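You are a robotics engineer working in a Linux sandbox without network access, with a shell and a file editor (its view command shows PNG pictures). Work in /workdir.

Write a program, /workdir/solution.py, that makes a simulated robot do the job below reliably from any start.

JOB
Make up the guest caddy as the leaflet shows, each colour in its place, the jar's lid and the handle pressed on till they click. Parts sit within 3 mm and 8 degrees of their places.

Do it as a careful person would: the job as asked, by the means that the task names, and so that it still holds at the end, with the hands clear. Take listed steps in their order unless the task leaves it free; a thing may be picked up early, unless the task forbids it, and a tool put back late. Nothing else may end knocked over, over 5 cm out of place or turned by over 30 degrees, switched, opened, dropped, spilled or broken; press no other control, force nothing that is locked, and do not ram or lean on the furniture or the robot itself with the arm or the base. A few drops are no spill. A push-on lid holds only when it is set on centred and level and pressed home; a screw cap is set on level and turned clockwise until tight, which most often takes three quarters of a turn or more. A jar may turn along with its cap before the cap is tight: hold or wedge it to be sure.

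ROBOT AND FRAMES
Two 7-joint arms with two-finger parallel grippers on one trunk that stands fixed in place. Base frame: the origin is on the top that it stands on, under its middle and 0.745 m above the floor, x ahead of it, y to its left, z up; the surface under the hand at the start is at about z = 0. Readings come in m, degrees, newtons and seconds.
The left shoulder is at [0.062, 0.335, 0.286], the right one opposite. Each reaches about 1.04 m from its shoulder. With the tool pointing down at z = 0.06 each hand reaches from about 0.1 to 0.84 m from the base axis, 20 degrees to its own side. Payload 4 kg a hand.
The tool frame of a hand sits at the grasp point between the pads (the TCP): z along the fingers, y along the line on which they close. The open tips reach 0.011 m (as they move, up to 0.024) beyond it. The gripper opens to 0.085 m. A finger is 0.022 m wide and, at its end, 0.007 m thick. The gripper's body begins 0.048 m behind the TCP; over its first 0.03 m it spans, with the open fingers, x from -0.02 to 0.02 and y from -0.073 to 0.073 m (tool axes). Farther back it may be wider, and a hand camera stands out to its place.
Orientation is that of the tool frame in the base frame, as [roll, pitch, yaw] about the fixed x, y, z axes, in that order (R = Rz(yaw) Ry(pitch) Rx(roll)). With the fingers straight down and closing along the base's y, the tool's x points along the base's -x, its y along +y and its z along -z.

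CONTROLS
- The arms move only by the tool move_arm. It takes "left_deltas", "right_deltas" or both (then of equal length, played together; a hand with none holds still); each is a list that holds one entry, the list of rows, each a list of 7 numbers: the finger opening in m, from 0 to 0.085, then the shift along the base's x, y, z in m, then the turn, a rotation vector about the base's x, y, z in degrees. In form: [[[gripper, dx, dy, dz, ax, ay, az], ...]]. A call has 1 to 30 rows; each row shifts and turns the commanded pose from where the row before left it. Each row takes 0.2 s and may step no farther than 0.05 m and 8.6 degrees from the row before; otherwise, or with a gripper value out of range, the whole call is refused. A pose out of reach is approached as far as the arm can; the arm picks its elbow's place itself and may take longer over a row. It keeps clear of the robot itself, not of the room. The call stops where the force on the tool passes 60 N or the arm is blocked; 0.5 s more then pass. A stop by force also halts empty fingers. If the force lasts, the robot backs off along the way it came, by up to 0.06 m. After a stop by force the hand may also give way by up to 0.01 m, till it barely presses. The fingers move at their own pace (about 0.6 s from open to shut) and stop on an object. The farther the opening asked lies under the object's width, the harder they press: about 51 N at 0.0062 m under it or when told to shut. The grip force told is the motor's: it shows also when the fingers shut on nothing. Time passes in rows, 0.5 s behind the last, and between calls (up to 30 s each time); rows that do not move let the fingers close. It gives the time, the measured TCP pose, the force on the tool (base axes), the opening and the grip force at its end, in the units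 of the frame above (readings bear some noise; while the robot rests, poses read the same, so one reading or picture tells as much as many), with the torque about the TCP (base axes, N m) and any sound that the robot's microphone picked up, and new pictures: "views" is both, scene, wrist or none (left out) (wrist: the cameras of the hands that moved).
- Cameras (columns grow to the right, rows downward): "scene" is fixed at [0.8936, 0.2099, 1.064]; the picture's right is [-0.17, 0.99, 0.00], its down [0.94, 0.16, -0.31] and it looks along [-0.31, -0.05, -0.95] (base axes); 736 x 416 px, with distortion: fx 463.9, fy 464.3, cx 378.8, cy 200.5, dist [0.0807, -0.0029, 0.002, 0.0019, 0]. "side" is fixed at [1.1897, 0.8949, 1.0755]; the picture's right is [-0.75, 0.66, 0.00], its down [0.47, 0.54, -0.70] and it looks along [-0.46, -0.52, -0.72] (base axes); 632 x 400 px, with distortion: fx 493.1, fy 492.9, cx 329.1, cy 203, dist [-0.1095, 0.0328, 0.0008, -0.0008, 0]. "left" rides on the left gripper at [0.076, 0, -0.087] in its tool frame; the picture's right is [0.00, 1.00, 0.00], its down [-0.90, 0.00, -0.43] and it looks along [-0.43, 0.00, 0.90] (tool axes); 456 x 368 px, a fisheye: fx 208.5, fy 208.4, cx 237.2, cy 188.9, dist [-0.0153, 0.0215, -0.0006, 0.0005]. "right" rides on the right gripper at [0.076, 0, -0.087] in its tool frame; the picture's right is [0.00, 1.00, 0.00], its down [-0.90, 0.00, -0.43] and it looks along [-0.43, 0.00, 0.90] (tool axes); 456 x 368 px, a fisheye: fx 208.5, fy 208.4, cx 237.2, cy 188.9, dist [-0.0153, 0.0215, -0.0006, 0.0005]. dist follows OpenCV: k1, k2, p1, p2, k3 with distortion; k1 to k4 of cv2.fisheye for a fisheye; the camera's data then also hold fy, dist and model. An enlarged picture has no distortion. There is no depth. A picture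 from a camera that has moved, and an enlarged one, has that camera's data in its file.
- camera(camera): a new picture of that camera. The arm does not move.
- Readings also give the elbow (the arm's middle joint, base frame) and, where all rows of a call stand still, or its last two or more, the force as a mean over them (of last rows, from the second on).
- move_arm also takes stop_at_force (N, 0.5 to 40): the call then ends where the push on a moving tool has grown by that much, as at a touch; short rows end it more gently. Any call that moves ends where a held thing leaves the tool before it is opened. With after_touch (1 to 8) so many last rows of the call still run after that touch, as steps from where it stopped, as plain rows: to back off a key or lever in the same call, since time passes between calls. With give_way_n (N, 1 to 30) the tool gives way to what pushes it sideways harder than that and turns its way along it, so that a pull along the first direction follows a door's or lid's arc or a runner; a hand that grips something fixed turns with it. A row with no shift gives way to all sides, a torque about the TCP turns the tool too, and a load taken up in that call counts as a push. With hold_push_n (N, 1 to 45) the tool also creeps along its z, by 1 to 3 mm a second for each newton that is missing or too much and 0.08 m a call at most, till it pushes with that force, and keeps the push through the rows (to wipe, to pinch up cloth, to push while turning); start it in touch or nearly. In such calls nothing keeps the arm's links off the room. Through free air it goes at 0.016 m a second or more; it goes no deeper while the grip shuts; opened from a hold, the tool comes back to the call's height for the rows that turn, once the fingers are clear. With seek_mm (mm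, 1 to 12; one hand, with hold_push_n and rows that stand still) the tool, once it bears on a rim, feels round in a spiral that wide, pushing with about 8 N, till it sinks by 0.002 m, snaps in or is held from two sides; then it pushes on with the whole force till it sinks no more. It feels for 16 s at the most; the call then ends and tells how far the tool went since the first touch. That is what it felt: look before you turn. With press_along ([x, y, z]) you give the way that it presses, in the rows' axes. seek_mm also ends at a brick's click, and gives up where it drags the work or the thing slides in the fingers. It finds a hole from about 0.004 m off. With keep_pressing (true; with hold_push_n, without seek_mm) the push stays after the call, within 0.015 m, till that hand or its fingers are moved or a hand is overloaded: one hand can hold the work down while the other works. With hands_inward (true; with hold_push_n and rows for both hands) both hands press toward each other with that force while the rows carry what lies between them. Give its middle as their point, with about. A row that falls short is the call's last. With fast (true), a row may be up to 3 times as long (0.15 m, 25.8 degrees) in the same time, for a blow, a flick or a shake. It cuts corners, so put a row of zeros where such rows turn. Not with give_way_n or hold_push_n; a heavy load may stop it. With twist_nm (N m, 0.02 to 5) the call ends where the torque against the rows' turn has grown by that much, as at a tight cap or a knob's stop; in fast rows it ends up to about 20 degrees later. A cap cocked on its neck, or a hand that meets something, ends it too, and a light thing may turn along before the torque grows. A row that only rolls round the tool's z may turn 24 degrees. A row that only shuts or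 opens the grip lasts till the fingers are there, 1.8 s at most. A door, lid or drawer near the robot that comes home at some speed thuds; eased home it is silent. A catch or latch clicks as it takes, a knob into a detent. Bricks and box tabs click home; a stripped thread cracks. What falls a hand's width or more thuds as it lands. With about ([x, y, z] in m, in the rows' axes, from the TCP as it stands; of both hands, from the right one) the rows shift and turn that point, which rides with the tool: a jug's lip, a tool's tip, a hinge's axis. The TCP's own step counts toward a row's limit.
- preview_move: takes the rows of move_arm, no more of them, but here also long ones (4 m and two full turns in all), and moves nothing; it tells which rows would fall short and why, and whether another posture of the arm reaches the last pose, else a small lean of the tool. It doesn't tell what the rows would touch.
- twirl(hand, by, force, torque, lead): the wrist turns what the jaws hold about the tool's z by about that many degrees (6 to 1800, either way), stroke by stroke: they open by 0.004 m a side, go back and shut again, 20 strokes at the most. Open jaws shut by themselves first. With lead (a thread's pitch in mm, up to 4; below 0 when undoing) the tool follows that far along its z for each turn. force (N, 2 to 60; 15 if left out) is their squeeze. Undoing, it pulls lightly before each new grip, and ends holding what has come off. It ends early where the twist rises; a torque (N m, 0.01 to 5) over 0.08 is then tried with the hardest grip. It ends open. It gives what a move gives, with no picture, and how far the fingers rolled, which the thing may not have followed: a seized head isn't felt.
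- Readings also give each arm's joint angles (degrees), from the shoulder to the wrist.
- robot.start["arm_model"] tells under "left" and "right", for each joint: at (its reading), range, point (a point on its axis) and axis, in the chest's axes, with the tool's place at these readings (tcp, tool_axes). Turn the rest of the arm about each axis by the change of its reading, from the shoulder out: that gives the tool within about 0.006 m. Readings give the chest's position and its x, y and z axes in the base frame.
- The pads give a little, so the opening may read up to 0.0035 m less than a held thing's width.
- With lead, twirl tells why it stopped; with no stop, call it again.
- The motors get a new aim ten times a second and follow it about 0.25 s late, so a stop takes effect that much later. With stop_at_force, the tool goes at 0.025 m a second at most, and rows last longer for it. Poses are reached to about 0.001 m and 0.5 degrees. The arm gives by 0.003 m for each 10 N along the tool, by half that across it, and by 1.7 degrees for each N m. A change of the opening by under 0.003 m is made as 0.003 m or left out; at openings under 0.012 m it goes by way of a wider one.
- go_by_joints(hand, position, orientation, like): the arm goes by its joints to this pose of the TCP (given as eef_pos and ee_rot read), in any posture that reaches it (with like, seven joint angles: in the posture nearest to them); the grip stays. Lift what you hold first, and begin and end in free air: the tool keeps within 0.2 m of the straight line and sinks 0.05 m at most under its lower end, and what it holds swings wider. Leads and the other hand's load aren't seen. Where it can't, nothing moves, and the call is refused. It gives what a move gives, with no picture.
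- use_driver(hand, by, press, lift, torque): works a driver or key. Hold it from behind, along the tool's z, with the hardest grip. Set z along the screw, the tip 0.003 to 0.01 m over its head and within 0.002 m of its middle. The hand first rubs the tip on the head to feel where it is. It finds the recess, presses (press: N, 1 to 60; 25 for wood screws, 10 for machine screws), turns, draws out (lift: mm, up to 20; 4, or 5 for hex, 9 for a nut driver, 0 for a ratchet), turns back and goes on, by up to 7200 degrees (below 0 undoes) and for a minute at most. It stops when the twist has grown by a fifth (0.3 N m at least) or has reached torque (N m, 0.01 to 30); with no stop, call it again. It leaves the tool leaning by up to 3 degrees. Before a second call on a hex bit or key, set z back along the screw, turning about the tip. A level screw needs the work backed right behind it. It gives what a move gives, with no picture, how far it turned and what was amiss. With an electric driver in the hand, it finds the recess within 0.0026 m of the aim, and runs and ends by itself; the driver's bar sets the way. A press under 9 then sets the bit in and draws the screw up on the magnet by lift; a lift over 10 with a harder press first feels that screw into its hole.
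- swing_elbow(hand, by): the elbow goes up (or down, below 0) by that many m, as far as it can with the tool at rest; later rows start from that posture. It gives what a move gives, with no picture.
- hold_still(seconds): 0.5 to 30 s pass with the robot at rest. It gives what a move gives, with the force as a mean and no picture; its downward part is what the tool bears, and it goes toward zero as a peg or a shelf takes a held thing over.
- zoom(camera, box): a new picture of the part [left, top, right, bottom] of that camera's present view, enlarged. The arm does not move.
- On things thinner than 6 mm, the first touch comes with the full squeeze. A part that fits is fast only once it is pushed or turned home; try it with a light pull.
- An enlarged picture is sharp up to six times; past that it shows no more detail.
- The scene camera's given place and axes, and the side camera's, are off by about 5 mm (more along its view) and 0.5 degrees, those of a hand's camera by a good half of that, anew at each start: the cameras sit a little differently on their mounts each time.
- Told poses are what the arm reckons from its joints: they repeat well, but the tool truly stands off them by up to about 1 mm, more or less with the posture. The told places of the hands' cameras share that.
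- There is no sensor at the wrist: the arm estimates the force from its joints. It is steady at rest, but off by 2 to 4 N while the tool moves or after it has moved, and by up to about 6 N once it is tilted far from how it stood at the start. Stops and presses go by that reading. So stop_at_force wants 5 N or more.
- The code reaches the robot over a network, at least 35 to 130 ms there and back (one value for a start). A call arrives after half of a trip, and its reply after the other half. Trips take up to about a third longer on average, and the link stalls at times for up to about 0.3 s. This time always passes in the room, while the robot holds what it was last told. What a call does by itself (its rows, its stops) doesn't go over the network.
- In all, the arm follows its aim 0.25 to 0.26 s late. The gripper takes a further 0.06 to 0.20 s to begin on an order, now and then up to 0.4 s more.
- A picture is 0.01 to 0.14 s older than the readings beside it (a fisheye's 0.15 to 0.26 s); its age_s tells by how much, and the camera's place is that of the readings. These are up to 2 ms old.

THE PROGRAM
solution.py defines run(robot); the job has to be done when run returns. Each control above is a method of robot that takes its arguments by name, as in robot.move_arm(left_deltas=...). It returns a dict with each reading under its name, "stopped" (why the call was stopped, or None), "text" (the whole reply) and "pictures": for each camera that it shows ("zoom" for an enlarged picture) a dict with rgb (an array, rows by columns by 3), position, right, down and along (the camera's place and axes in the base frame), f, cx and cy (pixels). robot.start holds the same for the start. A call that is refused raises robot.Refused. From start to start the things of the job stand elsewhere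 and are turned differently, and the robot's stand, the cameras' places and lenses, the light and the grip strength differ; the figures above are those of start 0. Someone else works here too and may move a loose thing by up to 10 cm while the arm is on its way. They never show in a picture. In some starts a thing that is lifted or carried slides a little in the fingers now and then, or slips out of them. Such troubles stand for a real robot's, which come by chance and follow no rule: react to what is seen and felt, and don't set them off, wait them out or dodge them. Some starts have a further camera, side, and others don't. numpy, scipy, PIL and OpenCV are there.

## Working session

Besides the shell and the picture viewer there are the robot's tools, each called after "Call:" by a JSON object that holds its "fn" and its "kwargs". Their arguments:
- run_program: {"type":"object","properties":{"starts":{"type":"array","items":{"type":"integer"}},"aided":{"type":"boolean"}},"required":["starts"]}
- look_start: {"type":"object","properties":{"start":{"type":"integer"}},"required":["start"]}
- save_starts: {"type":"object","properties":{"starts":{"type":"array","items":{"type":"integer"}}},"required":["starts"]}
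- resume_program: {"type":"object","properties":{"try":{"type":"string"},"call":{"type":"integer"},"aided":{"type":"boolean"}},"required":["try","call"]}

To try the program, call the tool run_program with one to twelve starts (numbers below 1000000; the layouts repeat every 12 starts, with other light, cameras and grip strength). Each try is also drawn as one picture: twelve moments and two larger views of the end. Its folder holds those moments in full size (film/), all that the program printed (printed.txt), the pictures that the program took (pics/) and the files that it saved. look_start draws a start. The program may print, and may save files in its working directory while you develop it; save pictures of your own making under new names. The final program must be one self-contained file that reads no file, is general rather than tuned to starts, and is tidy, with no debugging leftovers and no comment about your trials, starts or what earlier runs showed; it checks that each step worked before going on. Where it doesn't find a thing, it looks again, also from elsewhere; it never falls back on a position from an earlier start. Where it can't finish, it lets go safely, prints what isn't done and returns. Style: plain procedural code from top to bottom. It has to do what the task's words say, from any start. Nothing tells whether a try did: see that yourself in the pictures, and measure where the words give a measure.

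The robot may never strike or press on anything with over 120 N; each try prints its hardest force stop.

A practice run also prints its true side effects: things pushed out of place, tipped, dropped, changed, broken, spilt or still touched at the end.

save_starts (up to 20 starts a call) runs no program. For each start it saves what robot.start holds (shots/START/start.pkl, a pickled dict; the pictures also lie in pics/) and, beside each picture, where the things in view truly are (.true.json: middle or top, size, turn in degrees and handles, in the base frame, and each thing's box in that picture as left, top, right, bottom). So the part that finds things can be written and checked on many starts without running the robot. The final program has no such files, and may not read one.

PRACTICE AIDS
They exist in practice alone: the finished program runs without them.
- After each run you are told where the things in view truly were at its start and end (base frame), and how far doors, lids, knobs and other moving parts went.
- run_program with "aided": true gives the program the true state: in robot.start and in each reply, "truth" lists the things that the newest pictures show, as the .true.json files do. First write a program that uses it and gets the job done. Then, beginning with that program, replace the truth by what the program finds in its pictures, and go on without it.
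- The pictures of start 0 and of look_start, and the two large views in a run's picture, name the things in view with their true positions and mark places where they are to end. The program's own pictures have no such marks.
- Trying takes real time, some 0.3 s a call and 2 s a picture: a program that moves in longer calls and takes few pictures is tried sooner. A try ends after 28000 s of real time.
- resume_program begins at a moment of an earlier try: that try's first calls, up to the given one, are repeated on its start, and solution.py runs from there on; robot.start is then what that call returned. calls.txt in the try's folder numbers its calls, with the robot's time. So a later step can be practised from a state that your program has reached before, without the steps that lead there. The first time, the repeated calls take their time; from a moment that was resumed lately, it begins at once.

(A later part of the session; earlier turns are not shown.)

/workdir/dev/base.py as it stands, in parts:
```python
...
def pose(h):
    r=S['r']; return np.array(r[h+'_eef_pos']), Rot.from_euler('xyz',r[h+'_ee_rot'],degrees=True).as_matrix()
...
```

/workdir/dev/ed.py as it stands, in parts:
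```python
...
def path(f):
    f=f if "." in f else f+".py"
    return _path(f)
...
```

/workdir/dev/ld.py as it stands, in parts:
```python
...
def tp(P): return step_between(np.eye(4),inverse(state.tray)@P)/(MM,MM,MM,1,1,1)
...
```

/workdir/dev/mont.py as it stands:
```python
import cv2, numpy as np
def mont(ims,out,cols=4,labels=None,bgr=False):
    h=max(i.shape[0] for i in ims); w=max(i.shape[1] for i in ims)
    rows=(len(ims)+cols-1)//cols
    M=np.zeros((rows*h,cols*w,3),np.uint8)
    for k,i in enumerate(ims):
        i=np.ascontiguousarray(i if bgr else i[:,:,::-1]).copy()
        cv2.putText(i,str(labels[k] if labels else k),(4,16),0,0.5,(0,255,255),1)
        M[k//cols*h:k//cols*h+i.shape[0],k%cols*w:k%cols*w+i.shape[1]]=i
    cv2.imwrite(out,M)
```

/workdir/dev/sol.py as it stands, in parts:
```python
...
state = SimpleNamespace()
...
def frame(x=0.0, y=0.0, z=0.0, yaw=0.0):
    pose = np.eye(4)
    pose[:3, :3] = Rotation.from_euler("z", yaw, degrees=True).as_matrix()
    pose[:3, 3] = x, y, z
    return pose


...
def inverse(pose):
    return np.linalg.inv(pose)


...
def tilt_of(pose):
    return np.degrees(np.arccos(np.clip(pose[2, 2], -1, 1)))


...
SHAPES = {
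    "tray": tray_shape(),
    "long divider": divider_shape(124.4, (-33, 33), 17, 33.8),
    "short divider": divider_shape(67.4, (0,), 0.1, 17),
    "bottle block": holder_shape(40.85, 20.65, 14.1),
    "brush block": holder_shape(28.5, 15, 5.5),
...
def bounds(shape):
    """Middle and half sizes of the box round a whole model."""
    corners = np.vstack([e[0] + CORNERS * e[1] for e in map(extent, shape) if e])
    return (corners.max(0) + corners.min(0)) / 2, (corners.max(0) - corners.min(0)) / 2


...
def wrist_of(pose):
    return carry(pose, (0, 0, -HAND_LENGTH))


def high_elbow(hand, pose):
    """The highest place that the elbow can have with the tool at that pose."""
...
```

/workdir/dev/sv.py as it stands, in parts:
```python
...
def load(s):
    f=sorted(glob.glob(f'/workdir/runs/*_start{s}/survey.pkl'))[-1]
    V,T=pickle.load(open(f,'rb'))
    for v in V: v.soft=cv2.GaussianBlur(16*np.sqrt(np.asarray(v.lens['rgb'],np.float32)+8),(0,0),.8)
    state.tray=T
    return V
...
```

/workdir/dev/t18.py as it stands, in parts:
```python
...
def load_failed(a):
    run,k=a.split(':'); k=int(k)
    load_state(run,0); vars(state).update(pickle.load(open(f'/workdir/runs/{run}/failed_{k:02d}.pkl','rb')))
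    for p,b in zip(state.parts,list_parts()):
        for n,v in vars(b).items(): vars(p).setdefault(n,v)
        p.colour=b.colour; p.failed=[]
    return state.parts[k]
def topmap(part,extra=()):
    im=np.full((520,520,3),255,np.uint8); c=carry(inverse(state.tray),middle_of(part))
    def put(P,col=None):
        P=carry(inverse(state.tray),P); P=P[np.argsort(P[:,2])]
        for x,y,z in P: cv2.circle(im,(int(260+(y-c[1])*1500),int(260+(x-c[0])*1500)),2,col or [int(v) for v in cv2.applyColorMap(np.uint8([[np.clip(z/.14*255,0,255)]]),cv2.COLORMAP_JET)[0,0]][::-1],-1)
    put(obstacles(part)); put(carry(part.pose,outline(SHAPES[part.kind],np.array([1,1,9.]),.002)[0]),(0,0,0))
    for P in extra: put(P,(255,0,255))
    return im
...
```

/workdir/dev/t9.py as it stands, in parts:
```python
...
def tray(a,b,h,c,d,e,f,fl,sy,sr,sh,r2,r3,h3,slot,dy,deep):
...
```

```bash
cd /workdir; cat dev/t18.py dev/ld.py dev/w_log.py dev/w_stress.py dev/mk.sh; ls runs | tail -12; ls runs/034_start1021 | head -40
```

```text
from ld import *
from mont import mont
def load_failed(a):
    run,k=a.split(':'); k=int(k)
    load_state(run,0); vars(state).update(pickle.load(open(f'/workdir/runs/{run}/failed_{k:02d}.pkl','rb')))
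    for p,b in zip(state.parts,list_parts()):
        for n,v in vars(b).items(): vars(p).setdefault(n,v)
        p.colour=b.colour; p.failed=[]
    return state.parts[k]
def topmap(part,extra=()):
    im=np.full((520,520,3),255,np.uint8); c=carry(inverse(state.tray),middle_of(part))
    def put(P,col=None):
        P=carry(inverse(state.tray),P); P=P[np.argsort(P[:,2])]
        for x,y,z in P: cv2.circle(im,(int(260+(y-c[1])*1500),int(260+(x-c[0])*1500)),2,col or [int(v) for v in cv2.applyColorMap(np.uint8([[np.clip(z/.14*255,0,255)]]),cv2.COLORMAP_JET)[0,0]][::-1],-1)
    put(obstacles(part)); put(carry(part.pose,outline(SHAPES[part.kind],np.array([1,1,9.]),.002)[0]),(0,0,0))
    for P in extra: put(P,(255,0,255))
    return im
if __name__=='__main__':
    ims=[]
    for a in sys.argv[1:]:
        part=load_failed(a); c=frame(*bounds(SHAPES[part.kind])[0]); print(a,part.name,tp(part.pose@c).round(),'tilt',round(tilt_of(part.pose)),'axes',(inverse(state.tray)@part.pose)[:3,:3].T.round(2).tolist())
        t=time.time(); plan=own_plan(part) or clearing_plan(part); print('   ->',plan and (plan.part.name,plan.purpose,plan.hand,plan.merit),round(time.time()-t))
        ims.append(topmap(part))
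    mont(ims,'a.png',4)
from sol import *
import sol,pickle,glob,sys,json,dbg,time
np.set_printoptions(precision=2,suppress=True,linewidth=200)
sol.note=lambda *a:print(*a)
def load_state(run,k):
    f=glob.glob(f'/workdir/runs/{run}/state_{k:02d}_*.pkl')[0]
    vars(state).update(pickle.load(open(f,'rb'))); state.now=pickle.load(open(f'/workdir/runs/{run}/first.pkl','rb'))
    for a,b in zip(state.parts,list_parts()):
        for k,v in vars(b).items(): vars(a).setdefault(k,v)
        a.colour=b.colour
    vars(state).setdefault('drag',np.eye(4))
    return {p.name:p for p in state.parts}
def load_view(run,name,camera,width=0.085):
    pic=json.load(open(f'/workdir/runs/{run}/pics/{name}.json')); pic['rgb']=cv2.imread(f'/workdir/runs/{run}/pics/{name}.png')[:,:,::-1].copy()
    v=make_view(camera,pic)
    v.hands=[(gripper_shape(width),v.told@inverse(state.seat[camera]),camera)] if camera in HANDS else []
    return v
def tp(P): return step_between(np.eye(4),inverse(state.tray)@P)/(MM,MM,MM,1,1,1)
def load_round(run,k,tag='round'):
    st,name,V,rest=pickle.load(open(f'/workdir/runs/{run}/{tag}_{k}.pkl','rb'))
    vars(state).update(st); state.now=pickle.load(open(f'/workdir/runs/{run}/first.pkl','rb')); views=[]; vars(state).setdefault('drag',np.eye(4))
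    for a,b in zip(state.parts,list_parts()):
        for k,v in vars(b).items(): vars(a).setdefault(k,v)
        a.colour=b.colour
    for v in V:
        v=SimpleNamespace(**v); v.lens['rgb']=cv2.imdecode(v.lens['rgb'],1); v.soft=cv2.GaussianBlur(16*np.sqrt(np.asarray(v.lens['rgb'],np.float32)+8),(0,0),.8); views.append(v)
    return next(p for p in state.parts if p.name==name),views,rest
def pt(six): return state.tray@stepped(np.eye(4),np.array(six)*(MM,MM,MM,1,1,1))
import sys, os, pickle, time, traceback
sys.path.insert(0, '/workdir/dev')
import dbg
cv2.setNumThreads(1)
np.set_printoptions(precision=2, suppress=True, linewidth=200)
_S = SimpleNamespace(calls=0, pics=0, f=None, t0=time.time(), part='')
def note(*a):
    if _S.f is None: _S.f = open('log.txt', 'w')
    print(f'[{_S.calls}]', *[round(float(x), 4) if isinstance(x, (float, np.floating)) else x for x in a], file=_S.f, flush=True)
_KNOWN = ('time', 'left', 'right', 'chest')
class _Proxy:
    def __init__(s, r): s.r = r; s.start = r.start; s.Refused = r.Refused
    def __getattr__(s, n):
        def call(**k):
            o = getattr(s.r, n)(**k); _S.calls += 1
            if n not in ('zoom', 'camera', 'preview_move'):
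                extra = [l for l in o['text'].split('\n') if not l.startswith(_KNOWN)]
                extra = [l.split('; the commanded')[0].replace('the force on the tool changed by as much as was asked', 'touch') for l in extra]
                if extra: note('  !', n, extra)
                for h in HANDS:
                    if getattr(state, 'tray', None) is not None:
                        e = np.array(o[h + '_elbow']); p = np.eye(4); p[:3, :3] = Rotation.from_euler('xyz', o[h + '_ee_rot'], degrees=True).as_matrix(); p[:3, 3] = o[h + '_eef_pos']
                        t = np.linspace(0, 1, 15)[:, None]; pts = np.vstack([SHOULDER[h] + t * (e - SHOULDER[h]), e + t * (wrist_of(p) - e)])
                        d = LEAFLET.query(carry(inverse(state.tray), pts))[0].min()
                        if d < .06: note('  arm near leaflet', h, d, o[h + '_joint angles'])
            return o
        return call
_fit = fit
def fit(shape, pose, views, doubt, axes=None, cover=()):
    T, s = _fit(shape, pose, views, doubt, axes, cover)
    chain = []; fr = sys._getframe(1)
    while fr and len(chain) < 8: chain.append(fr.f_code.co_name); fr = fr.f_back
    chain = [c for c in chain if c not in ('judge', 'examine', 'look_closely', '<genexpr>', '<listcomp>', 'best_of')]
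    if len(views) == 1 and chain[0] not in ('search', 'notice_moves', 'see_tray', 'true_hand_camera'):
        name = [k for k, v in SHAPES.items() if v is shape] or ['?']
        who = chain[0]
        os.makedirs('fits', exist_ok=True); _S.pics += 1
        me = SimpleNamespace(outline=outline, carry=carry, inverse=inverse, in_sight=in_sight, project=project)
        cv2.imwrite(f'fits/{_S.pics:03d}.jpg', dbg.draw(me, views[0], [(shape, T)], 1, cover)[:, :, ::-1])
        v = views[0]; pickle.dump((name[0], pose, {**vars(v), 'soft': None, 'lens': {**v.lens, 'rgb': cv2.imencode('.png', np.asarray(v.lens['rgb']))[1]}}, doubt, axes, cover, T), open(f'fits/{_S.pics:03d}.pkl', 'wb'))
        d = step_between(np.eye(4), inverse(axes) @ T @ inverse(pose) @ axes) if axes is not None else step_between(inverse(state.tray) @ pose, inverse(state.tray) @ T)
        note('   fit', _S.pics, who, name[0], round(s, 2), d / (MM, MM, MM, 1, 1, 1))
    return T, s
_step = do_step
def do_step(part):
    if not RESUME or state.parts.index(part) >= int(RESUME.split('state_')[1][:2]): pickle.dump({k: v for k, v in vars(state).items() if k not in ('robot', 'now')}, open(f'state_{state.parts.index(part):02d}_call{_S.calls}.pkl', 'wb'))
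    if RESUME and state.parts.index(part) < int(RESUME.split('state_')[1][:2]): return
    if ONLY and state.parts.index(part) not in ONLY: return
    if state.parts.index(part) >= STOP: raise Stuck('stop')
    note('STEP', part.name, 't', state.now['time'], 'real', round(time.time() - _S.t0))
    _step(part)
def dump(tag, part, views, *rest):
    _S.dumps = getattr(_S, 'dumps', 0) + 1
    V = [{**vars(v), 'soft': None, 'lens': {**v.lens, 'rgb': cv2.imencode('.png', np.asarray(v.lens['rgb']))[1]}} for v in views]
    pickle.dump(({k: v for k, v in vars(state).items() if k not in ('robot', 'now')}, part.name, V, rest), open(f'{tag}_{_S.dumps}.pkl', 'wb'))
    note('dump', tag, _S.dumps, part.name)
STOP = 99
ONLY = None
RESUME = None
_run = run
def run(robot):
    global survey
    if RESUME:
        saved = pickle.load(open(RESUME, 'rb'))
        first = pickle.load(open(os.path.dirname(RESUME) + '/first.pkl', 'rb'))
        now = dict(robot.start); p = _Proxy(robot); p.start = first; _S.calls = int(RESUME.split('call')[1][:-4]); pickle.dump(first, open('first.pkl', 'wb'))
        def survey():
            fresh = state.parts
            vars(state).update(saved); state.now = first | now
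            for a, b in zip(state.parts, fresh):
                a.place, a.colour = b.place, b.colour
                for k, v in vars(b).items(): vars(a).setdefault(k, v)
    else:
        p = _Proxy(robot); pickle.dump(dict(robot.start), open('first.pkl', 'wb'))
    try: _run(p)
    except Exception:
        note(traceback.format_exc()); raise
    finally: note('END real', round(time.time() - _S.t0))
import random
RATE = 0.25
RATES = {}
_R = SimpleNamespace(armed=None, rng=None, truth=[], n={})
_carry_out = carry_out
def carry_out(plan):
    _R.rng = _R.rng or random.Random(float(state.tray[0, 3]))
    rate = RATES.get(plan.part.kind, RATE) / (1 + 3 * _R.n.get(plan.part.name, 0))
    _R.armed = (_R.rng.random() < .3 and 'lift' or 'travel') if _R.rng.random() < rate else None
    try: _carry_out(plan)
    finally: _R.armed = None
def _drop(hand, steps):
    part = load_of(hand); _R.armed = None; _R.n[part.name] = _R.n.get(part.name, 0) + 1
    w = state.opening[hand]; wide = min(OPEN, part.width + .012)
    rows = [[float(w if k < len(steps) - 2 else wide), *map(float, s)] for k, s in enumerate(steps)] + [[float(wide)] + [0.] * 6]
    ask('move_arm', **{hand + '_deltas': [rows[-30:]]}, views='none'); pause(hand); pause(hand); note('DROP', part.name)
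    return 'the held thing left the tool'
_follow, _draw = follow, draw
def follow(hand, poses):
    if _R.armed == 'travel' and load_of(hand):
        path = list(accumulate(spaced([tool_pose(hand), *poses]), stepped, initial=tool_pose(hand)))
        k = _R.rng.randint(2, len(path)); j = max(1, k - 8)
        if j > 1 and _follow(hand, path[1:j]): return state.now['stopped']
        return _drop(hand, spaced([tool_pose(hand), *path[j:k]]))
    return _follow(hand, poses)
def draw(hand, shift):
    if _R.armed == 'lift' and load_of(hand):
        return _drop(hand, np.tile(np.r_[shift, 0, 0, 0] / 6, (6, 1)))
    return _draw(hand, shift)
_ask = ask
_NAMES = {'green': 'shampoo', 'yellow': 'conditioner', 'blue': 'body wash', 'pink': 'lotion', 'orange': 'bath cap', 'teal': 'travel tooth', 'red': 'travel tooth', 'lavender': 'lavender', 'slate': 'toothbrush block'}
def ask(control, **k):
    _ask(control, **k)
    if control in ('zoom', 'camera') and state.now.get('truth'): _R.truth = (_R.truth + list(state.now['truth']))[-80:]
_find_again = find_again
def find_again(part):
    _R.truth = []
    _find_again(part)
    key = _NAMES.get(part.colour) or ('nail' if part.kind == 'carton' else part.kind)
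    seen = {(tuple(t.get('centre', ())), t.get('tilt'), t.get('yaw')) for t in _R.truth if key in t['name']}
    if part.pose is not None: seen = sorted(seen, key=lambda t: np.linalg.norm(t[0] - middle_of(part)))[:1]
    for c, tilt, yaw in seen: note('   TRUE', part.name, carry(inverse(state.tray), c) / MM, 'tilt', tilt, part.pose is not None and ('tilt', round(tilt_of(part.pose)), 'miss', ((middle_of(part) - c) / MM).round(1)))
_step2 = do_step
def do_step(part):
    if part.host and not part.host.done or getattr(part, 'gave_up', 0): return
    try: _step2(part)
    except Stuck as e:
        if str(e) == 'stop': raise
        note('FAILED', part.name, e); print('FAILED', e); part.gave_up = 1
        pickle.dump({k: v for k, v in vars(state).items() if k not in ('robot', 'now')}, open(f'failed_{state.parts.index(part):02d}.pkl', 'wb'))
        if 'divider' in part.kind: raise
#!/bin/bash
# mk.sh [python statements appended]; env W = extra wrappers
cd /workdir; python3 dev/build.py log $W; for a in "$@"; do echo "$a" >> solution.py; done; python3 dev/names.py solution.py
031_start9
032_start32
033_start35
033_start36
034_start1018
034_start1019
034_start1020
034_start1021
034_start1022
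034_start1023
034_start1024
034_start1025
calls.txt
failed_11.pkl
film
film.png
first.pkl
fits
log.txt
pics
printed.txt
round_1.pkl
round_2.pkl
solution.py
state_00_call75.pkl
state_01_call105.pkl
state_02_call139.pkl
state_03_call171.pkl
state_04_call223.pkl
state_05_call267.pkl
state_06_call322.pkl
state_07_call409.pkl
state_08_call439.pkl
state_09_call470.pkl
state_10_call518.pkl
state_11_call564.pkl
state_12_call617.pkl
state_13_call645.pkl
state_14_call673.pkl
state_15_call762.pkl
state_16_call825.pkl
state_17_call857.pkl
state_18_call895.pkl
```

```bash
cd /workdir; python3 dev/st.py 034 | cut -c1-200 | head -120
```

```text
== 034_start1018
   long divider: pll6 LOST@0,0,62 F(0.99)t91/90e1 ofr34 over:rest pll6 ok
   right short divider: pll6 LOST@60,255,40 F(1.00)t0/0e1 pll6 ok
   yellow bottle: pll27 LOST@-35,-58,96 F(0.97)t26/27e1 pll27 ok
   soap: rer40 LOST@33,-251,51 F(1.02)t0/0e2 pll40 ok
   white carton: pll55 LOST@-23,196,51 F(1.02)t0/0e1 pll55 ok
== 034_start1019
   left short divider: plr6 LOST@38,-153,75 F(0.97)t91/90e0 ofl34 over:rest plr6 pll6 ok
   left bottle block: pll58 LOST@-90,-173,160 F(1.02)t0/0e1 pll58 ok
   toothbrush block: pll58 LOST@-67,-234,76 F(0.93)t0/0e1 pll58 ok
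   yellow bottle: pll27 LOST@-18,84,100 F(0.99)t0/0e1 pll27 ok
   blue bottle: pll27 LOST@-128,-377,40 F(0.99)t0/0e1 pll27 ok
   teal toothbrush: pll9 LOST@-84,200,100 F(0.87)t91/90e2 rel10 ofr10 over:place over:place ok
   red toothbrush: pll9 LOST@-58,275,100 F(0.89)t54/54e1 rel9 pll9 ok
   jar's lid: pll55 LOST@99,208,51 F(0.98) pll55 ok
   handle: pll18 LOST@-25,0,120 F(0.73) FAILED
== 034_start1020
   long divider: pll6 LOST@123,0,51 F(1.00)t0/0e1 pll6 ok
   left short divider: pll6 LOST@9,-65,70 F(0.95)t94/92e1 rel34 ofr34 F(0.98)t92/90e1 ofr34 F(0.99)t90/90e1 left bottle block:rel58 LOST@-108,-205,41 F(left bottle block1.02)t0/0e1 left bottle block:r
   right short divider: pll6 LOST@23,106,70 F(0.96)t69/69e1 ofl34 over:rest pll6 ok
   right bottle block: pll58 LOST@-109,206,40 F(1.02)t0/0e1 pll58 ok
   toothbrush block: pll58 LOST@-108,-305,41 F(1.02)t0/0e1 pll58 ok
   soap dish: rer82 LOST@121,-322,39 F(0.97)t1/0e1 rer82 pll82 LOST@-4,-162,80 F(0.97)t36/37e1 rer58 pll82 pll82 pll82 pll82 pll82 pll82 pll82 pll82 pll82 LOST@-50,-222,41 F(0.98)t0/0e2 pll82 FAILED
   green bottle: plr27 LOST@7,-359,51 F(0.98)t0/0e2 plr27 ok
   yellow bottle: pll27 LOST@-5,8,80 F(0.90)t54/54e1 rel22 F(0.89)t54/54e1 rel22 F(0.91)t54/53e1 rel22 F(0.88)t56/56e1 rel22 F(0.89)t56/56e1 rer22 F(0.88)t56/56e1 rel22 F(0.89)t56/56e1 rer22 F(0.89)t5
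   blue bottle: F(yellow bottle0.88)t57/57e1 rer27 pll27 ok
   teal toothbrush: pll9 LOST@-120,344,40 F(0.97)t0/0e2 pll9 ok
   red toothbrush: pll9 LOST@-71,392,60 F(0.97)t1/0e2 pll9 LOST@-71,392,40 F(0.98)t0/0e2 pll9 ok
   jar: pll56 F(0.92) pll56 LOST@-26,-229,75 F(0.95) rer56 LOST@-31,-295,89 F(0.83) rer56 pll56 F(0.87) pll56 LOST@-45,-306,39 F(0.99) pll56 F(0.90) pll56 pll56 F(0.92) pll56 pll56 F(1.01) pll56 F(0.9
   orange carton: F(jar0.88) pll55 ok
   handle: pll18 LOST@-74,0,81 F(0.91) pll18 F(0.68) pll18 F(0.66) FAILED
== 034_start1021
   left bottle block: pll58 LOST@-16,-207,61 F(0.99)t0/0e1 pll58 ok
   right bottle block: pll58 LOST@-110,204,70 F(1.02)t0/0e1 pll58 ok
   toothbrush block: pll58 LOST@-24,-339,113 F(1.00)t0/0e0 pll58 ok
   soap dish: rer58 LOST@81,-393,51 F(1.02)t0/0e1 rer58 pll82 ok
   blue bottle: pll27 LOST@-72,-183,51 F(0.92)t0/0e1 pll27 ok
   pink bottle: pll27 LOST@24,-285,41 F(0.96)t0/0e1 pll27 ok
   teal toothbrush: pll9 LOST@-120,345,40 F(0.95)t0/0e1 pll9 LOST@-67,128,119 F(0.91)t66/67e2 FAILED
   soap: rer40 LOST@19,-221,50 F(0.87)t0/18e6 pll40 F(0.94)t17/18e1 pll40 ok
   jar's lid: pll55 LOST@77,136,64 F(0.92) pll55 ok
== 034_start1022
   long divider: plr6 LOST@123,-2,40 F(1.00)t1/0e1 plr6 ok
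   right short divider: pll6 LOST@60,257,39 F(0.88)t0/0e11 pll6 LOST@60,256,19 F(0.90)t1/0e9 pll6 LOST@43,185,101 F(0.98)t90/90e2 ofl34 over:rest plr6 ok
   right bottle block: pll58 LOST@-74,171,160 F(1.02)t0/0e1 pll82 ok
   yellow bottle: rel27 pll27 LOST@-9,-199,41 F(0.93)t0/0e1 pll27 ok
   teal toothbrush: pll9 LOST@-61,103,120 F(0.84)t90/90e2 FAILED
   red toothbrush: pll9 LOST@-48,157,101 F(0.91)t104/103e1 FAILED
   soap: plr40 LOST@123,-277,40 F(1.02)t0/0e1 plr40 LOST@63,-145,81 F(0.87)t0/0e0 rel40 pll40 ok
   orange carton: rel40 pll55 LOST@-27,-130,121 F(1.06)t89/90e1 rel55 rel55 rel55 rel55 rel55 rel55 rel55 rel55 rel55 rel55 rel55 rel55 FAILED
   handle: pll18 LOST@-123,0,40 F(0.82) pll18 ok
== 034_start1023
   right short divider: pll6 LOST@0,34,61 F(0.91)t90/89e1 ofl34 over:rest pll6 pll6 F(0.94)t0/0e0 ok
   soap dish: pll82 LOST@17,-138,80 F(0.98)t90/90e1 rel82 pll82 ok
   pink bottle: rer27 LOST@63,-373,49 F(0.96)t0/0e1 rer27 pll27 ok
   soap: rer40 pll40 pll40 LOST@34,-79,72 F(0.94)t0/0e5 pll40 pll40 pll40 pll40 pll40 pll40 pll40 pll40 pll40 pll40 pll40 LOST@34,-78,96 FAILED
   jar's lid: F(soap0.96)t0/0e5 pll55 LOST@110,229,102 F(1.02) pll55 ok
== 034_start1024
   left bottle block: pll58 LOST@-57,-120,124 F(0.88)t0/0e0 pll82 ok
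   toothbrush block: pll58 LOST@-8,-311,40 F(0.84)t0/0e1 pll58 ok
   blue bottle: rer27 LOST@5,-245,51 F(0.99)t0/0e2 pll27 ok
   teal toothbrush: pll9 LOST@-62,105,120 F(0.91)t27/27e1 pll9 F(0.93)t0/0e1 ok
   red toothbrush: pll9 LOST@-60,286,101 F(0.93)t90/90e1 FAILED
   jar: pll56 LOST@14,172,92 F(0.91) pll56 LOST@17,116,120 F(0.89) rel56 rer56 pll56 ok
   white carton: pll55 LOST@96,210,50 F(1.02)t0/0e1 pll55 ok
   handle: pll18 LOST@-123,0,40 F(0.88) pll18 LOST@-124,0,40 F(0.88) pll18 ok
== 034_start1025
   left short divider: plr6 LOST@60,-255,40 F(0.90)t0/0e0 plr6 ok
   toothbrush block: pll58 LOST@-108,-305,114 F(0.98)t0/0e0 pll58 ok
   green bottle: pll27 LOST@27,-347,40 F(1.00)t0/0e1 pll27 ok
   teal toothbrush: pll9 LOST@-33,-17,120 F(0.92)t90/90e1 ofr10 over:place ok
   jar's lid: rel55 LOST@48,-11,112 F(0.46) FAILED
   handle: plr18 LOST@-49,1,120 F(0.84) FAILED
```

```bash
cd /workdir; cat dev/slips.py; for r in 015 019 025 026 027 028 033; do python3 dev/slips.py $r; done 2>&1 | cut -c1-170 | head -70
```

```text
import re,glob,sys,numpy as np
from collections import Counter
n=Counter()
for pat in sys.argv[1:]:
  for d in sorted(glob.glob('/workdir/runs/'+pat+'*'),key=lambda s:(s.split('_start')[0],int(s.split('start')[-1]))):
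    ev=[];step='';best={}
    try: L=open(d+'/log.txt').read().split('\n')
    except Exception: continue
    for l in L:
        l=re.sub(r'\s+',' ',l).replace('[ ','[')
        m=re.match(r'\[(\d+)\] STEP (.*) t ',l)
        if m: step=m[2]
        m=re.match(r'\[(\d+)\] fit \d+ measure_in_hand (.*?) ([\d.]+) \[(.*)\]',l)
        if m:
            v=[float(x) for x in m[4].split()]; k=int(m[1])
            if float(m[3])>best.get(k,(0,))[0]: best[k]=(float(m[3]),m[2],v)
        m=re.match(r'\[(\d+)\] LOST (.*?) \[(.*)\]',l)
        if m: ev.append((int(m[1]),'LOST '+m[2]+' z%d'%float(m[3].split()[2])))
    ev+=[(k,'%s %.0f'%(b[1],b[2][2])+(' rot%.0f'%b[2][4] if abs(b[2][4])>3 else '')) for k,b in best.items() if b[0]>.8 and (b[2][2]>3.2 or abs(b[2][4])>3)]
    print(d.split('/')[-1],'; '.join(f'[{k}] {e}' for k,e in sorted(ev)))
015_start1 
015_start2 
015_start4 
015_start5 
015_start6 
015_start9 
019_start12 [166] short divider 10 rot-10
019_start13 
019_start14 [329] bottle 14
019_start15 
019_start16 [284] LOST green bottle z37
019_start17 
019_start18 [322] LOST green bottle z34
019_start19 
019_start20 [137] LOST right short divider z83
019_start21 
019_start22 [217] LOST toothbrush block z40; [239] brush block 4
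019_start23 [310] bottle 17
025_start15 [185] LOST left bottle block z161; [203] LOST left bottle block z38; [256] bottle block 5
025_start16 [260] brush block 5; [367] bottle 5; [424] bottle 4
025_start17 
025_start18 [218] long divider 12; [276] long divider 11; [323] long divider 11; [378] long divider 11; [527] long divider 11; [714] LOST long divider z27
025_start19 [149] long divider 12
025_start20 [400] bottle 4; [617] LOST teal toothbrush z100; [698] brush 6 rot5; [823] LOST teal toothbrush z23; [925] brush -10 rot-11
026_start16 [349] LOST left bottle block z159; [459] LOST soap dish z61
026_start18 [285] brush block 4; [727] LOST handle z25; [776] handle 5
026_start20 
026_start24 [246] LOST right bottle block z62
026_start25 
026_start26 
027_start27 [723] handle 4
027_start28 [547] LOST jar z61
028_start29 
028_start30 
028_start31 [214] LOST right bottle block z48
028_start32 
028_start33 
028_start34 
```

```bash
cd /workdir/dev; cat > t19.py <<'E'
from t18 import *
ims=[]
for a in sys.argv[1:]:
    part=load_failed(a); c=frame(*bounds(SHAPES[part.kind])[0]); print(a,part.name,tp(part.pose@c).round(),'tilt',round(tilt_of(part.pose)),'axes',(inverse(state.tray)@part.pose)[:3,:3].T.round(2).tolist(), 'tray',state.tray[:2,3].round(3))
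    ims.append(topmap(part))
mont(ims,'a.png',3)
E
ls ../runs/*/failed_*; python3 t19.py 034_start1021:11 034_start1022:11 034_start1022:12 034_start1024:12 034_start1019:18 034_start1020:18 034_start1025:18 029_start1011:11 029_start1017:1
```

```text
../runs/029_start1010/failed_12.pkl
../runs/029_start1010/failed_18.pkl
../runs/029_start1011/failed_11.pkl
../runs/029_start1014/failed_03.pkl
../runs/029_start1014/failed_05.pkl
../runs/029_start1014/failed_06.pkl
../runs/029_start1014/failed_09.pkl
../runs/029_start1015/failed_13.pkl
../runs/029_start1015/failed_18.pkl
../runs/029_start1016/failed_13.pkl
../runs/029_start1017/failed_01.pkl
../runs/034_start1019/failed_18.pkl
../runs/034_start1020/failed_06.pkl
../runs/034_start1020/failed_08.pkl
../runs/034_start1020/failed_13.pkl
../runs/034_start1020/failed_18.pkl
../runs/034_start1021/failed_11.pkl
../runs/034_start1022/failed_11.pkl
../runs/034_start1022/failed_12.pkl
../runs/034_start1022/failed_16.pkl
../runs/034_start1023/failed_14.pkl
../runs/034_start1024/failed_12.pkl
../runs/034_start1025/failed_15.pkl
../runs/034_start1025/failed_18.pkl
Still running in the background as job /tmp/bash_jobs.1000/d59d17c175f7 (pid 11627).
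```

```bash
cd /workdir/dev; cat /tmp/bash_jobs.1000/d59d17c175f7/stdout | tail -12; cat /tmp/bash_jobs.1000/d59d17c175f7/stderr; ps aux --sort=-%cpu | head -5 | cut -c1-200; cat mont.py
```

```text
../runs/034_start1020/failed_06.pkl
../runs/034_start1020/failed_08.pkl
../runs/034_start1020/failed_13.pkl
../runs/034_start1020/failed_18.pkl
../runs/034_start1021/failed_11.pkl
../runs/034_start1022/failed_11.pkl
../runs/034_start1022/failed_12.pkl
../runs/034_start1022/failed_16.pkl
../runs/034_start1023/failed_14.pkl
../runs/034_start1024/failed_12.pkl
../runs/034_start1025/failed_15.pkl
../runs/034_start1025/failed_18.pkl
USER       PID %CPU %MEM    VSZ   RSS TTY      STAT START   TIME COMMAND
root      4374  0.5  0.0      0     0 ?        I    05:29   3:21 [kdamond.0]
root         1  0.5  0.3  67600 14764 ?        S<Ll 01:57   4:20 /process_api --firecracker-init --addr 0.0.0.0:2024 --max-ws-buffer-size 32768 --block-local-connections --log-vsock-port 5002 --contro
import cv2, numpy as np
def mont(ims,out,cols=4,labels=None,bgr=False):
    h=max(i.shape[0] for i in ims); w=max(i.shape[1] for i in ims)
    rows=(len(ims)+cols-1)//cols
    M=np.zeros((rows*h,cols*w,3),np.uint8)
    for k,i in enumerate(ims):
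        i=np.ascontiguousarray(i if bgr else i[:,:,::-1]).copy()
        cv2.putText(i,str(labels[k] if labels else k),(4,16),0,0.5,(0,255,255),1)
        M[k//cols*h:k//cols*h+i.shape[0],k%cols*w:k%cols*w+i.shape[1]]=i
    cv2.imwrite(out,M)
```

```bash
cd /workdir/dev; kill -- -$(cat /tmp/bash_jobs.1000/d59d17c175f7/pid); python3 - <<'E'
s=open('t18.py').read()
s=s.replace("[int(v) for v in cv2.applyColorMap(np.uint8([[np.clip(z/.14*255,0,255)]]),cv2.COLORMAP_JET)[0,0]][::-1]","LUT[int(min(max(z/.14*255,0),255))]")
s=s.replace("def topmap","LUT=cv2.applyColorMap(np.arange(256,dtype=np.uint8)[:,None],cv2.COLORMAP_JET)[:,0,::-1].tolist()\ndef topmap")
open('t18.py','w').write(s)
E
timeout 200 python3 t19.py 034_start1021:11 034_start1022:11 034_start1022:12 034_start1024:12 034_start1019:18 034_start1020:18 034_start1025:18 029_start1011:11 029_start1017:1
```

```text
034_start1021:11 teal toothbrush [-59. 175.  32.  54. -49.  80.] tilt 66 axes [[0.01, 0.4, 0.92], [-1.0, -0.04, 0.03], [0.05, -0.91, 0.4]] tray [0.54 0.21]
034_start1022:11 teal toothbrush [-111.   70.    5.   90.   -1.   -4.] tilt 90 axes [[1.0, -0.05, -0.04], [0.04, -0.0, 1.0], [-0.05, -1.0, -0.0]] tray [0.46 0.05]
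034_start1022:12 red toothbrush [-128.  105.   10.   93.  -48.  -21.] tilt 104 axes [[0.7, -0.69, 0.21], [-0.31, -0.03, 0.95], [-0.65, -0.73, -0.24]] tray [0.46 0.05]
034_start1024:12 red toothbrush [-55. 258.   5.  90.   9.  10.] tilt 90 axes [[0.98, 0.21, 0.0], [-0.0, -0.01, 1.0], [0.21, -0.98, -0.0]] tray [0.55 0.21]
034_start1019:18 handle [-137.  -17.   66. -174.   -1.   22.] tilt 165 axes [[0.97, 0.02, -0.24], [0.0, -1.0, -0.08], [-0.24, 0.08, -0.97]] tray [0.54 0.21]
034_start1020:18 handle [-92.   1. 127. 144.   2. 100.] tilt 111 axes [[0.35, 0.06, 0.93], [-0.02, -1.0, 0.08], [0.93, -0.05, -0.35]] tray [0.55 0.21]
034_start1025:18 handle [-101.    1.    8.   -2.  -98.    1.] tilt 98 axes [[-0.14, 0.04, 0.99], [0.02, 1.0, -0.03], [-0.99, 0.01, -0.14]] tray [0.5  0.01]
029_start1011:11 teal toothbrush [-108.  -28.    6.   75.   62.  -84.] tilt 86 axes [[-0.07, -0.05, -1.0], [0.97, -0.25, -0.05], [-0.24, -0.97, 0.06]] tray [0.55 0.21]
029_start1017:1 left short divider [  77. -245.   11.    0.  122.    0.] tilt 122 axes [[-0.52, 0.0, -0.85], [0.0, 1.0, 0.0], [0.85, 0.0, -0.52]] tray [0.55 0.21]bash: kill: (-11627) - No such process
```

View /workdir/dev/a.png

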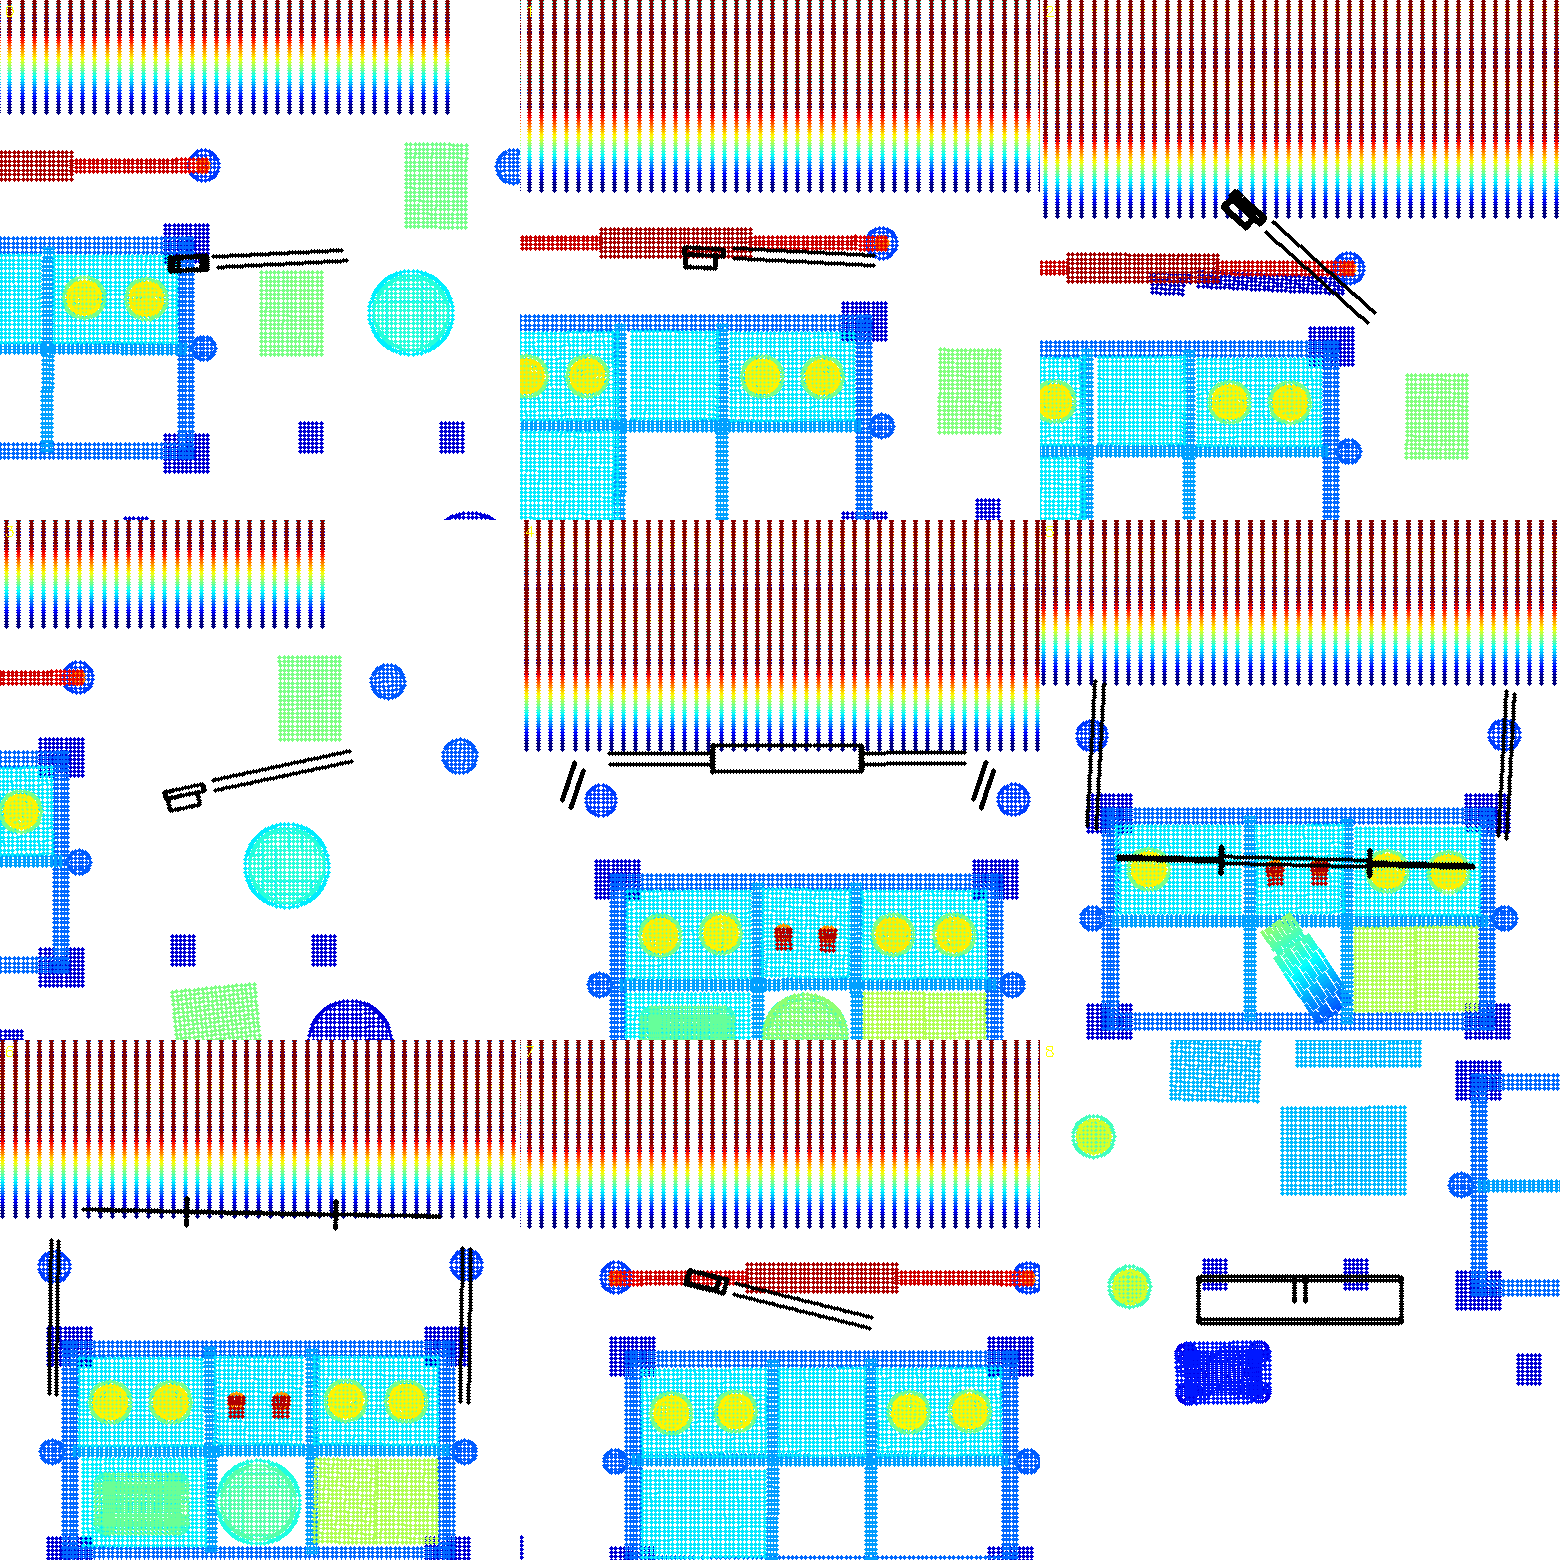

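```bash
cd /workdir; grep -n -A14 "find_again orange" runs/034_start1022/log.txt | cut -c1-220 | head -30; python3 - <<'E'
import sys; sys.path.insert(0,'/workdir/dev')
from t18 import *
part=load_failed('034_start1022:16')
import pickle
st=pickle.load(open('/workdir/runs/034_start1022/failed_16.pkl','rb'))
for h,T in st['parts'][16].failed: print(h,T[:3,3],T[:3,2],wrist_of(T),high_elbow(h,T))
for p in state.parts: 
    if p.kind=='carton': print(p.pose)
E
grep -l "fit .* dish" runs/033_start35/log.txt; grep "fit .* dish" runs/033_start35/log.txt | head; cat dev/rf.py dev/fits.py
```

```text
478:[1009] find_again orange carton 1.0593 [ -23.44 -165.98   19.25   -1.16  125.67 -128.28]
479-[1009]    TRUE orange carton [ -23.03 -201.68   19.82] tilt 90 ('tilt', 89, 'miss', array([0.6, 0.4, 0.1]))
480-[1009] plan orange carton rest left 0.055 0.068 14.0965
481-[1012]    at left 15.8444 [77.9, 61.7, -5.2, 58.7, 27.0, 94.4, 30.1]
482-[1019]    at left 35.841 [71.3, 58.2, -24.1, 65.9, 42.1, 98.8, 24.5]
483-[1025]    fit 138 grip carton 1.0 [ 0.21  0.52  1.04  1.37 -0.08  0.23]
484-[1032] plan orange carton rest left 0.055 0.068 14.0411
485-[1034]    at left 12.6767 [94.7, 52.8, 15.4, 79.5, 23.0, 69.1, -128.9]
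486-[1040]    at left 35.8878 [72.8, 56.3, -22.0, 70.6, 42.9, 95.5, -153.1]
487-[1046]    fit 139 grip carton 1.0 [-0.64 -0.08  0.57 -0.07 -0.   -0.07]
488-[1052] plan orange carton rest left 0.055 0.068 12.5979
489-[1056]    at left 15.5897 [74.6, 61.2, -13.7, 59.8, 31.6, 94.2, 26.0]
490-[1064]    at left 36.7904 [71.8, 58.4, -22.2, 65.2, 40.3, 99.7, 23.8]
491-[1070]    fit 140 grip carton 1.0 [ 0.78  0.09 -0.36  0.25  0.01  0.06]
492-[1076] plan orange carton rest left 0.055 0.068 12.5402
left [ 0.29 -0.1   0.05] [ 0.49  0.51 -0.71] [ 0.14 -0.26  0.26] [ 0.11 -0.03  0.48]
left [ 0.29 -0.1   0.05] [ 0.49  0.51 -0.71] [ 0.14 -0.26  0.26] [ 0.11 -0.03  0.48]
left [ 0.29 -0.1   0.05] [ 0.49  0.51 -0.7 ] [ 0.14 -0.26  0.26] [ 0.11 -0.04  0.48]
left [ 0.29 -0.1   0.05] [ 0.49  0.51 -0.71] [ 0.14 -0.26  0.26] [ 0.11 -0.03  0.48]
left [ 0.29 -0.1   0.05] [ 0.49  0.51 -0.7 ] [ 0.14 -0.26  0.26] [ 0.11 -0.04  0.48]
left [ 0.29 -0.1   0.05] [ 0.49  0.51 -0.71] [ 0.14 -0.26  0.26] [ 0.11 -0.03  0.48]
left [ 0.29 -0.1   0.05] [ 0.49  0.51 -0.7 ] [ 0.14 -0.26  0.26] [ 0.11 -0.04  0.48]
left [ 0.29 -0.1   0.05] [ 0.49  0.51 -0.71] [ 0.13 -0.26  0.26] [ 0.11 -0.03  0.48]
left [ 0.29 -0.1   0.05] [ 0.49  0.51 -0.7 ] [ 0.14 -0.26  0.26] [ 0.11 -0.04  0.48]
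left [ 0.29 -0.1   0.05] [ 0.49  0.51 -0.71] [ 0.13 -0.26  0.26] [ 0.11 -0.03  0.48]
left [ 0.29 -0.1   0.05] [ 0.49  0.51 -0.7 ] [ 0.13 -0.26  0.26] [ 0.11 -0.04  0.48]
left [ 0.29 -0.1   0.05] [ 0.49  0.51 -0.71] [ 0.13 -0.26  0.26] [ 0.11 -0.03  0.48]
[[-0.72  0.   -0.69  0.33]
 [ 0.69  0.   -0.72 -0.05]
 [ 0.   -1.   -0.    0.03]
 [ 0.    0.    0.    1.  ]]
[[ 0.7   0.71  0.    0.59]
 [-0.71  0.7   0.    0.2 ]
 [-0.   -0.    1.    0.01]
 [ 0.    0.    0.    1.  ]]
from sol import *
import sol,pickle,glob,sys,dbg
np.set_printoptions(precision=2,suppress=True,linewidth=200)
def loadfit(run,i):
    name,pose,v,doubt,axes,cover,T=pickle.load(open(f'/workdir/runs/{run}/fits/{i:03d}.pkl','rb'))
    v=SimpleNamespace(**v); v.lens['rgb']=cv2.imdecode(v.lens['rgb'],1); v.soft=cv2.GaussianBlur(16*np.sqrt(np.asarray(v.lens['rgb'],np.float32)+8),(0,0),.8)
    return SimpleNamespace(name=name,pose=pose,view=v,doubt=doubt,axes=axes,cover=cover,T=T)
def scaled(shape,k):
    return [(p[0],*[x*k if not isinstance(x,int) else x for x in p[1:]]) for p in shape]
def rel(F,T):
    A=F.axes if F.axes is not None else frame(*F.pose[:3,3])
    return step_between(inverse(A)@F.pose,inverse(A)@T)/(MM,MM,MM,1,1,1)
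import sys,cv2,glob
from mont import mont
d=sorted(glob.glob('/workdir/runs/'+sys.argv[1]))[-1]; ids=[]
for a in sys.argv[2:]:
    ids+=list(range(int(a.split('-')[0]),int(a.split('-')[-1])+1))
ims=[cv2.imread(f'{d}/fits/{i:03d}.jpg') for i in ids]; ids=[i for i,m in zip(ids,ims) if m is not None]
ims=[m if m.shape[1]<=456 else cv2.resize(m,None,fx=456/m.shape[1],fy=456/m.shape[1],interpolation=cv2.INTER_AREA) for m in ims if m is not None]
mont(ims,'/workdir/dev/a.png',min(4,len(ims)),ids,bgr=True)grep: runs/033_start35/log.txt: No such file or directory
grep: runs/033_start35/log.txt: No such file or directory
```

```bash
cd /workdir; for r in 019 025 026 027 028; do grep -H -B3 "LOST" runs/${r}_*/log.txt | grep -E "LOST|left the tool| grip " | sed 's/runs.//; s/.log.txt//; s/  */ /g' | cut -c1-200; done; grep "fit .* dish" runs/028_start33/log.txt | head
```

```text
019_start16-[283] grip 26.7 17.7
019_start16-[284] ! move_arm ['stopped in row 6 (left hand): the held thing left the tool']
019_start16:[284] LOST green bottle [ -39.55 -201.41 37.93 -0.06 0.11 -0.36]
019_start18-[321] grip 26.9 17.6
019_start18-[322] ! move_arm ['stopped in row 6 (left hand): the held thing left the tool']
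019_start18:[322] LOST green bottle [ -62.82 -365.59 34.8 -0.13 0.1 -0.1 ]
019_start20-[134] grip 5.9 41.5
019_start20-[136] ! move_arm ['stopped in row 7 (left hand): the held thing left the tool']
019_start20:[137] LOST right short divider [ 45.76 191.63 83.75 0.11 -0.09 24.38]
019_start22-[216] grip 57.8 30.4
019_start22-[217] ! move_arm ['stopped in row 6 (left hand): the held thing left the tool']
019_start22:[217] LOST toothbrush block [-109.11 -305.05 40.48 0.02 0.09 -0.28]
025_start15-[179] fit 40 grip bottle block 0.88 [ 0.05 -0.35 0. -0. -0. -0.01]
025_start15-[182] grip 57.6 37.2
025_start15-[184] ! move_arm ['heard: thud', 'stopped in row 5 (left hand): the held thing left the tool']
025_start15:[185] LOST left bottle block [ -91.93 -178.8 161.54 0.21 0.1 0.05]
025_start15-[199] fit 42 grip bottle block 0.86 [ 0.05 -0.34 0. 0. 0. 0. ]
025_start15-[202] grip 57.6 37.8
025_start15-[203] ! move_arm ['stopped in row 6 (left hand): the held thing left the tool']
025_start15:[203] LOST left bottle block [-103.07 -204.43 38.91 0.28 -0.1 -0.25]
025_start18-[713] ! move_arm ['stopped in row 5 (right hand): the held thing left the tool']
025_start18:[714] LOST long divider [122.42 -0.44 27.62 0.08 0.02 -0.06]
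025_start20-[610] fit 135 grip brush 0.92 [ 0.89 -2.56 -0.18 -0.15 0.13 0.47]
025_start20-[614] grip 10.1 31.5
025_start20-[616] ! move_arm ['heard: thud', 'stopped in row 9 (left hand): the held thing left the tool']
025_start20:[617] LOST teal toothbrush [-78.71 175.82 100.41 -0.07 -0.07 0.26]
025_start20-[815] fit 178 grip brush 0.89 [ 1.79 -2.24 0.09 0.11 -0.03 1.15]
025_start20-[822] grip 9.2 32.0
025_start20-[823] ! move_arm ['stopped in row 2 (right hand): the held thing left the tool']
025_start20:[823] LOST teal toothbrush [ -40.26 -233.68 23.4 44.44 100.87 95.11]
026_start16-[342] fit 59 grip bottle block 0.96 [-0.72 0.53 -1.13 -0.25 -0.01 -0.04]
026_start16-[346] grip 57.5 37.5
026_start16-[348] ! move_arm ['heard: thud', 'stopped in row 5 (left hand): the held thing left the tool']
026_start16:[349] LOST left bottle block [ -99.45 -189.77 159.83 -0.22 0.21 0.12]
026_start16-[448] fit 75 grip dish 0.85 [ 0.25 -0.12 0. 0. -0. -0.03]
026_start16-[456] grip 82.1 37.1
026_start16-[459] ! move_arm ['stopped in row 2 (left hand): the held thing left the tool']
026_start16:[459] LOST soap dish [ 33.56 -78.8 61.65 0.03 -0.09 0.02]
026_start18-[718] fit 147 grip handle 0.8 [ 0.04 0.13 0. -0. 0. -0.07]
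026_start18-[726] grip 18.1 18.1
026_start18-[727] ! move_arm ['stopped in row 4 (left hand): the held thing left the tool']
026_start18:[727] LOST handle [-123.21 1.49 25.28 -0.02 0.13 -0.49]
026_start24-[240] fit 29 grip bottle block 0.99 [-0.35 -0.73 0.46 -0.05 0.07 -0.19]
026_start24-[243] grip 57.6 19.7
026_start24-[245] ! move_arm ['stopped in row 13 (left hand): the held thing left the tool']
026_start24:[246] LOST right bottle block [-33.4 79.84 62.14 0.26 0.19 0.09]
027_start28-[541] fit 92 grip jar 0.87 [-0.3 -2.28 -0.33 0.25 -0.3 0. ]
027_start28-[544] grip 54.5 23.7
027_start28-[546] ! move_arm ['stopped in row 6 (left hand): the held thing left the tool']
027_start28:[547] LOST jar [ 14.08 183.93 61.26 0.11 -0.22 0.23]
028_start31-[202] fit 26 grip bottle block 0.94 [ 0.32 0.37 0.4 0.08 0.15 -0.24]
028_start31-[210] grip 57.8 24.2
028_start31-[213] ! move_arm ['stopped in row 12 (left hand): the held thing left the tool']
028_start31:[214] LOST right bottle block [ 109.7 -198.79 48.01 -0.02 -0.14 -0.04]
[276]    fit 38 grip dish 0.95 [ 0.62 -0.04 -0.02  0.06  0.23 -0.1 ]
[288]    fit 39 measure_in_hand dish 0.97 [-0.17  0.52  0.24 -0.18 -0.07  0.04]
[299]    fit 41 look_after dish 0.92 [ 0.57 -0.1  -0.07  0.07  0.43 -0.01]
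[591]    fit 93 measure_host dish 0.91 [ 0.76 -0.44 -0.61 -0.    0.01 -0.03]
[591]    fit 94 measure_host dish 0.92 [ 0.89 -0.9  -0.58  0.    0.01  0.22]
```

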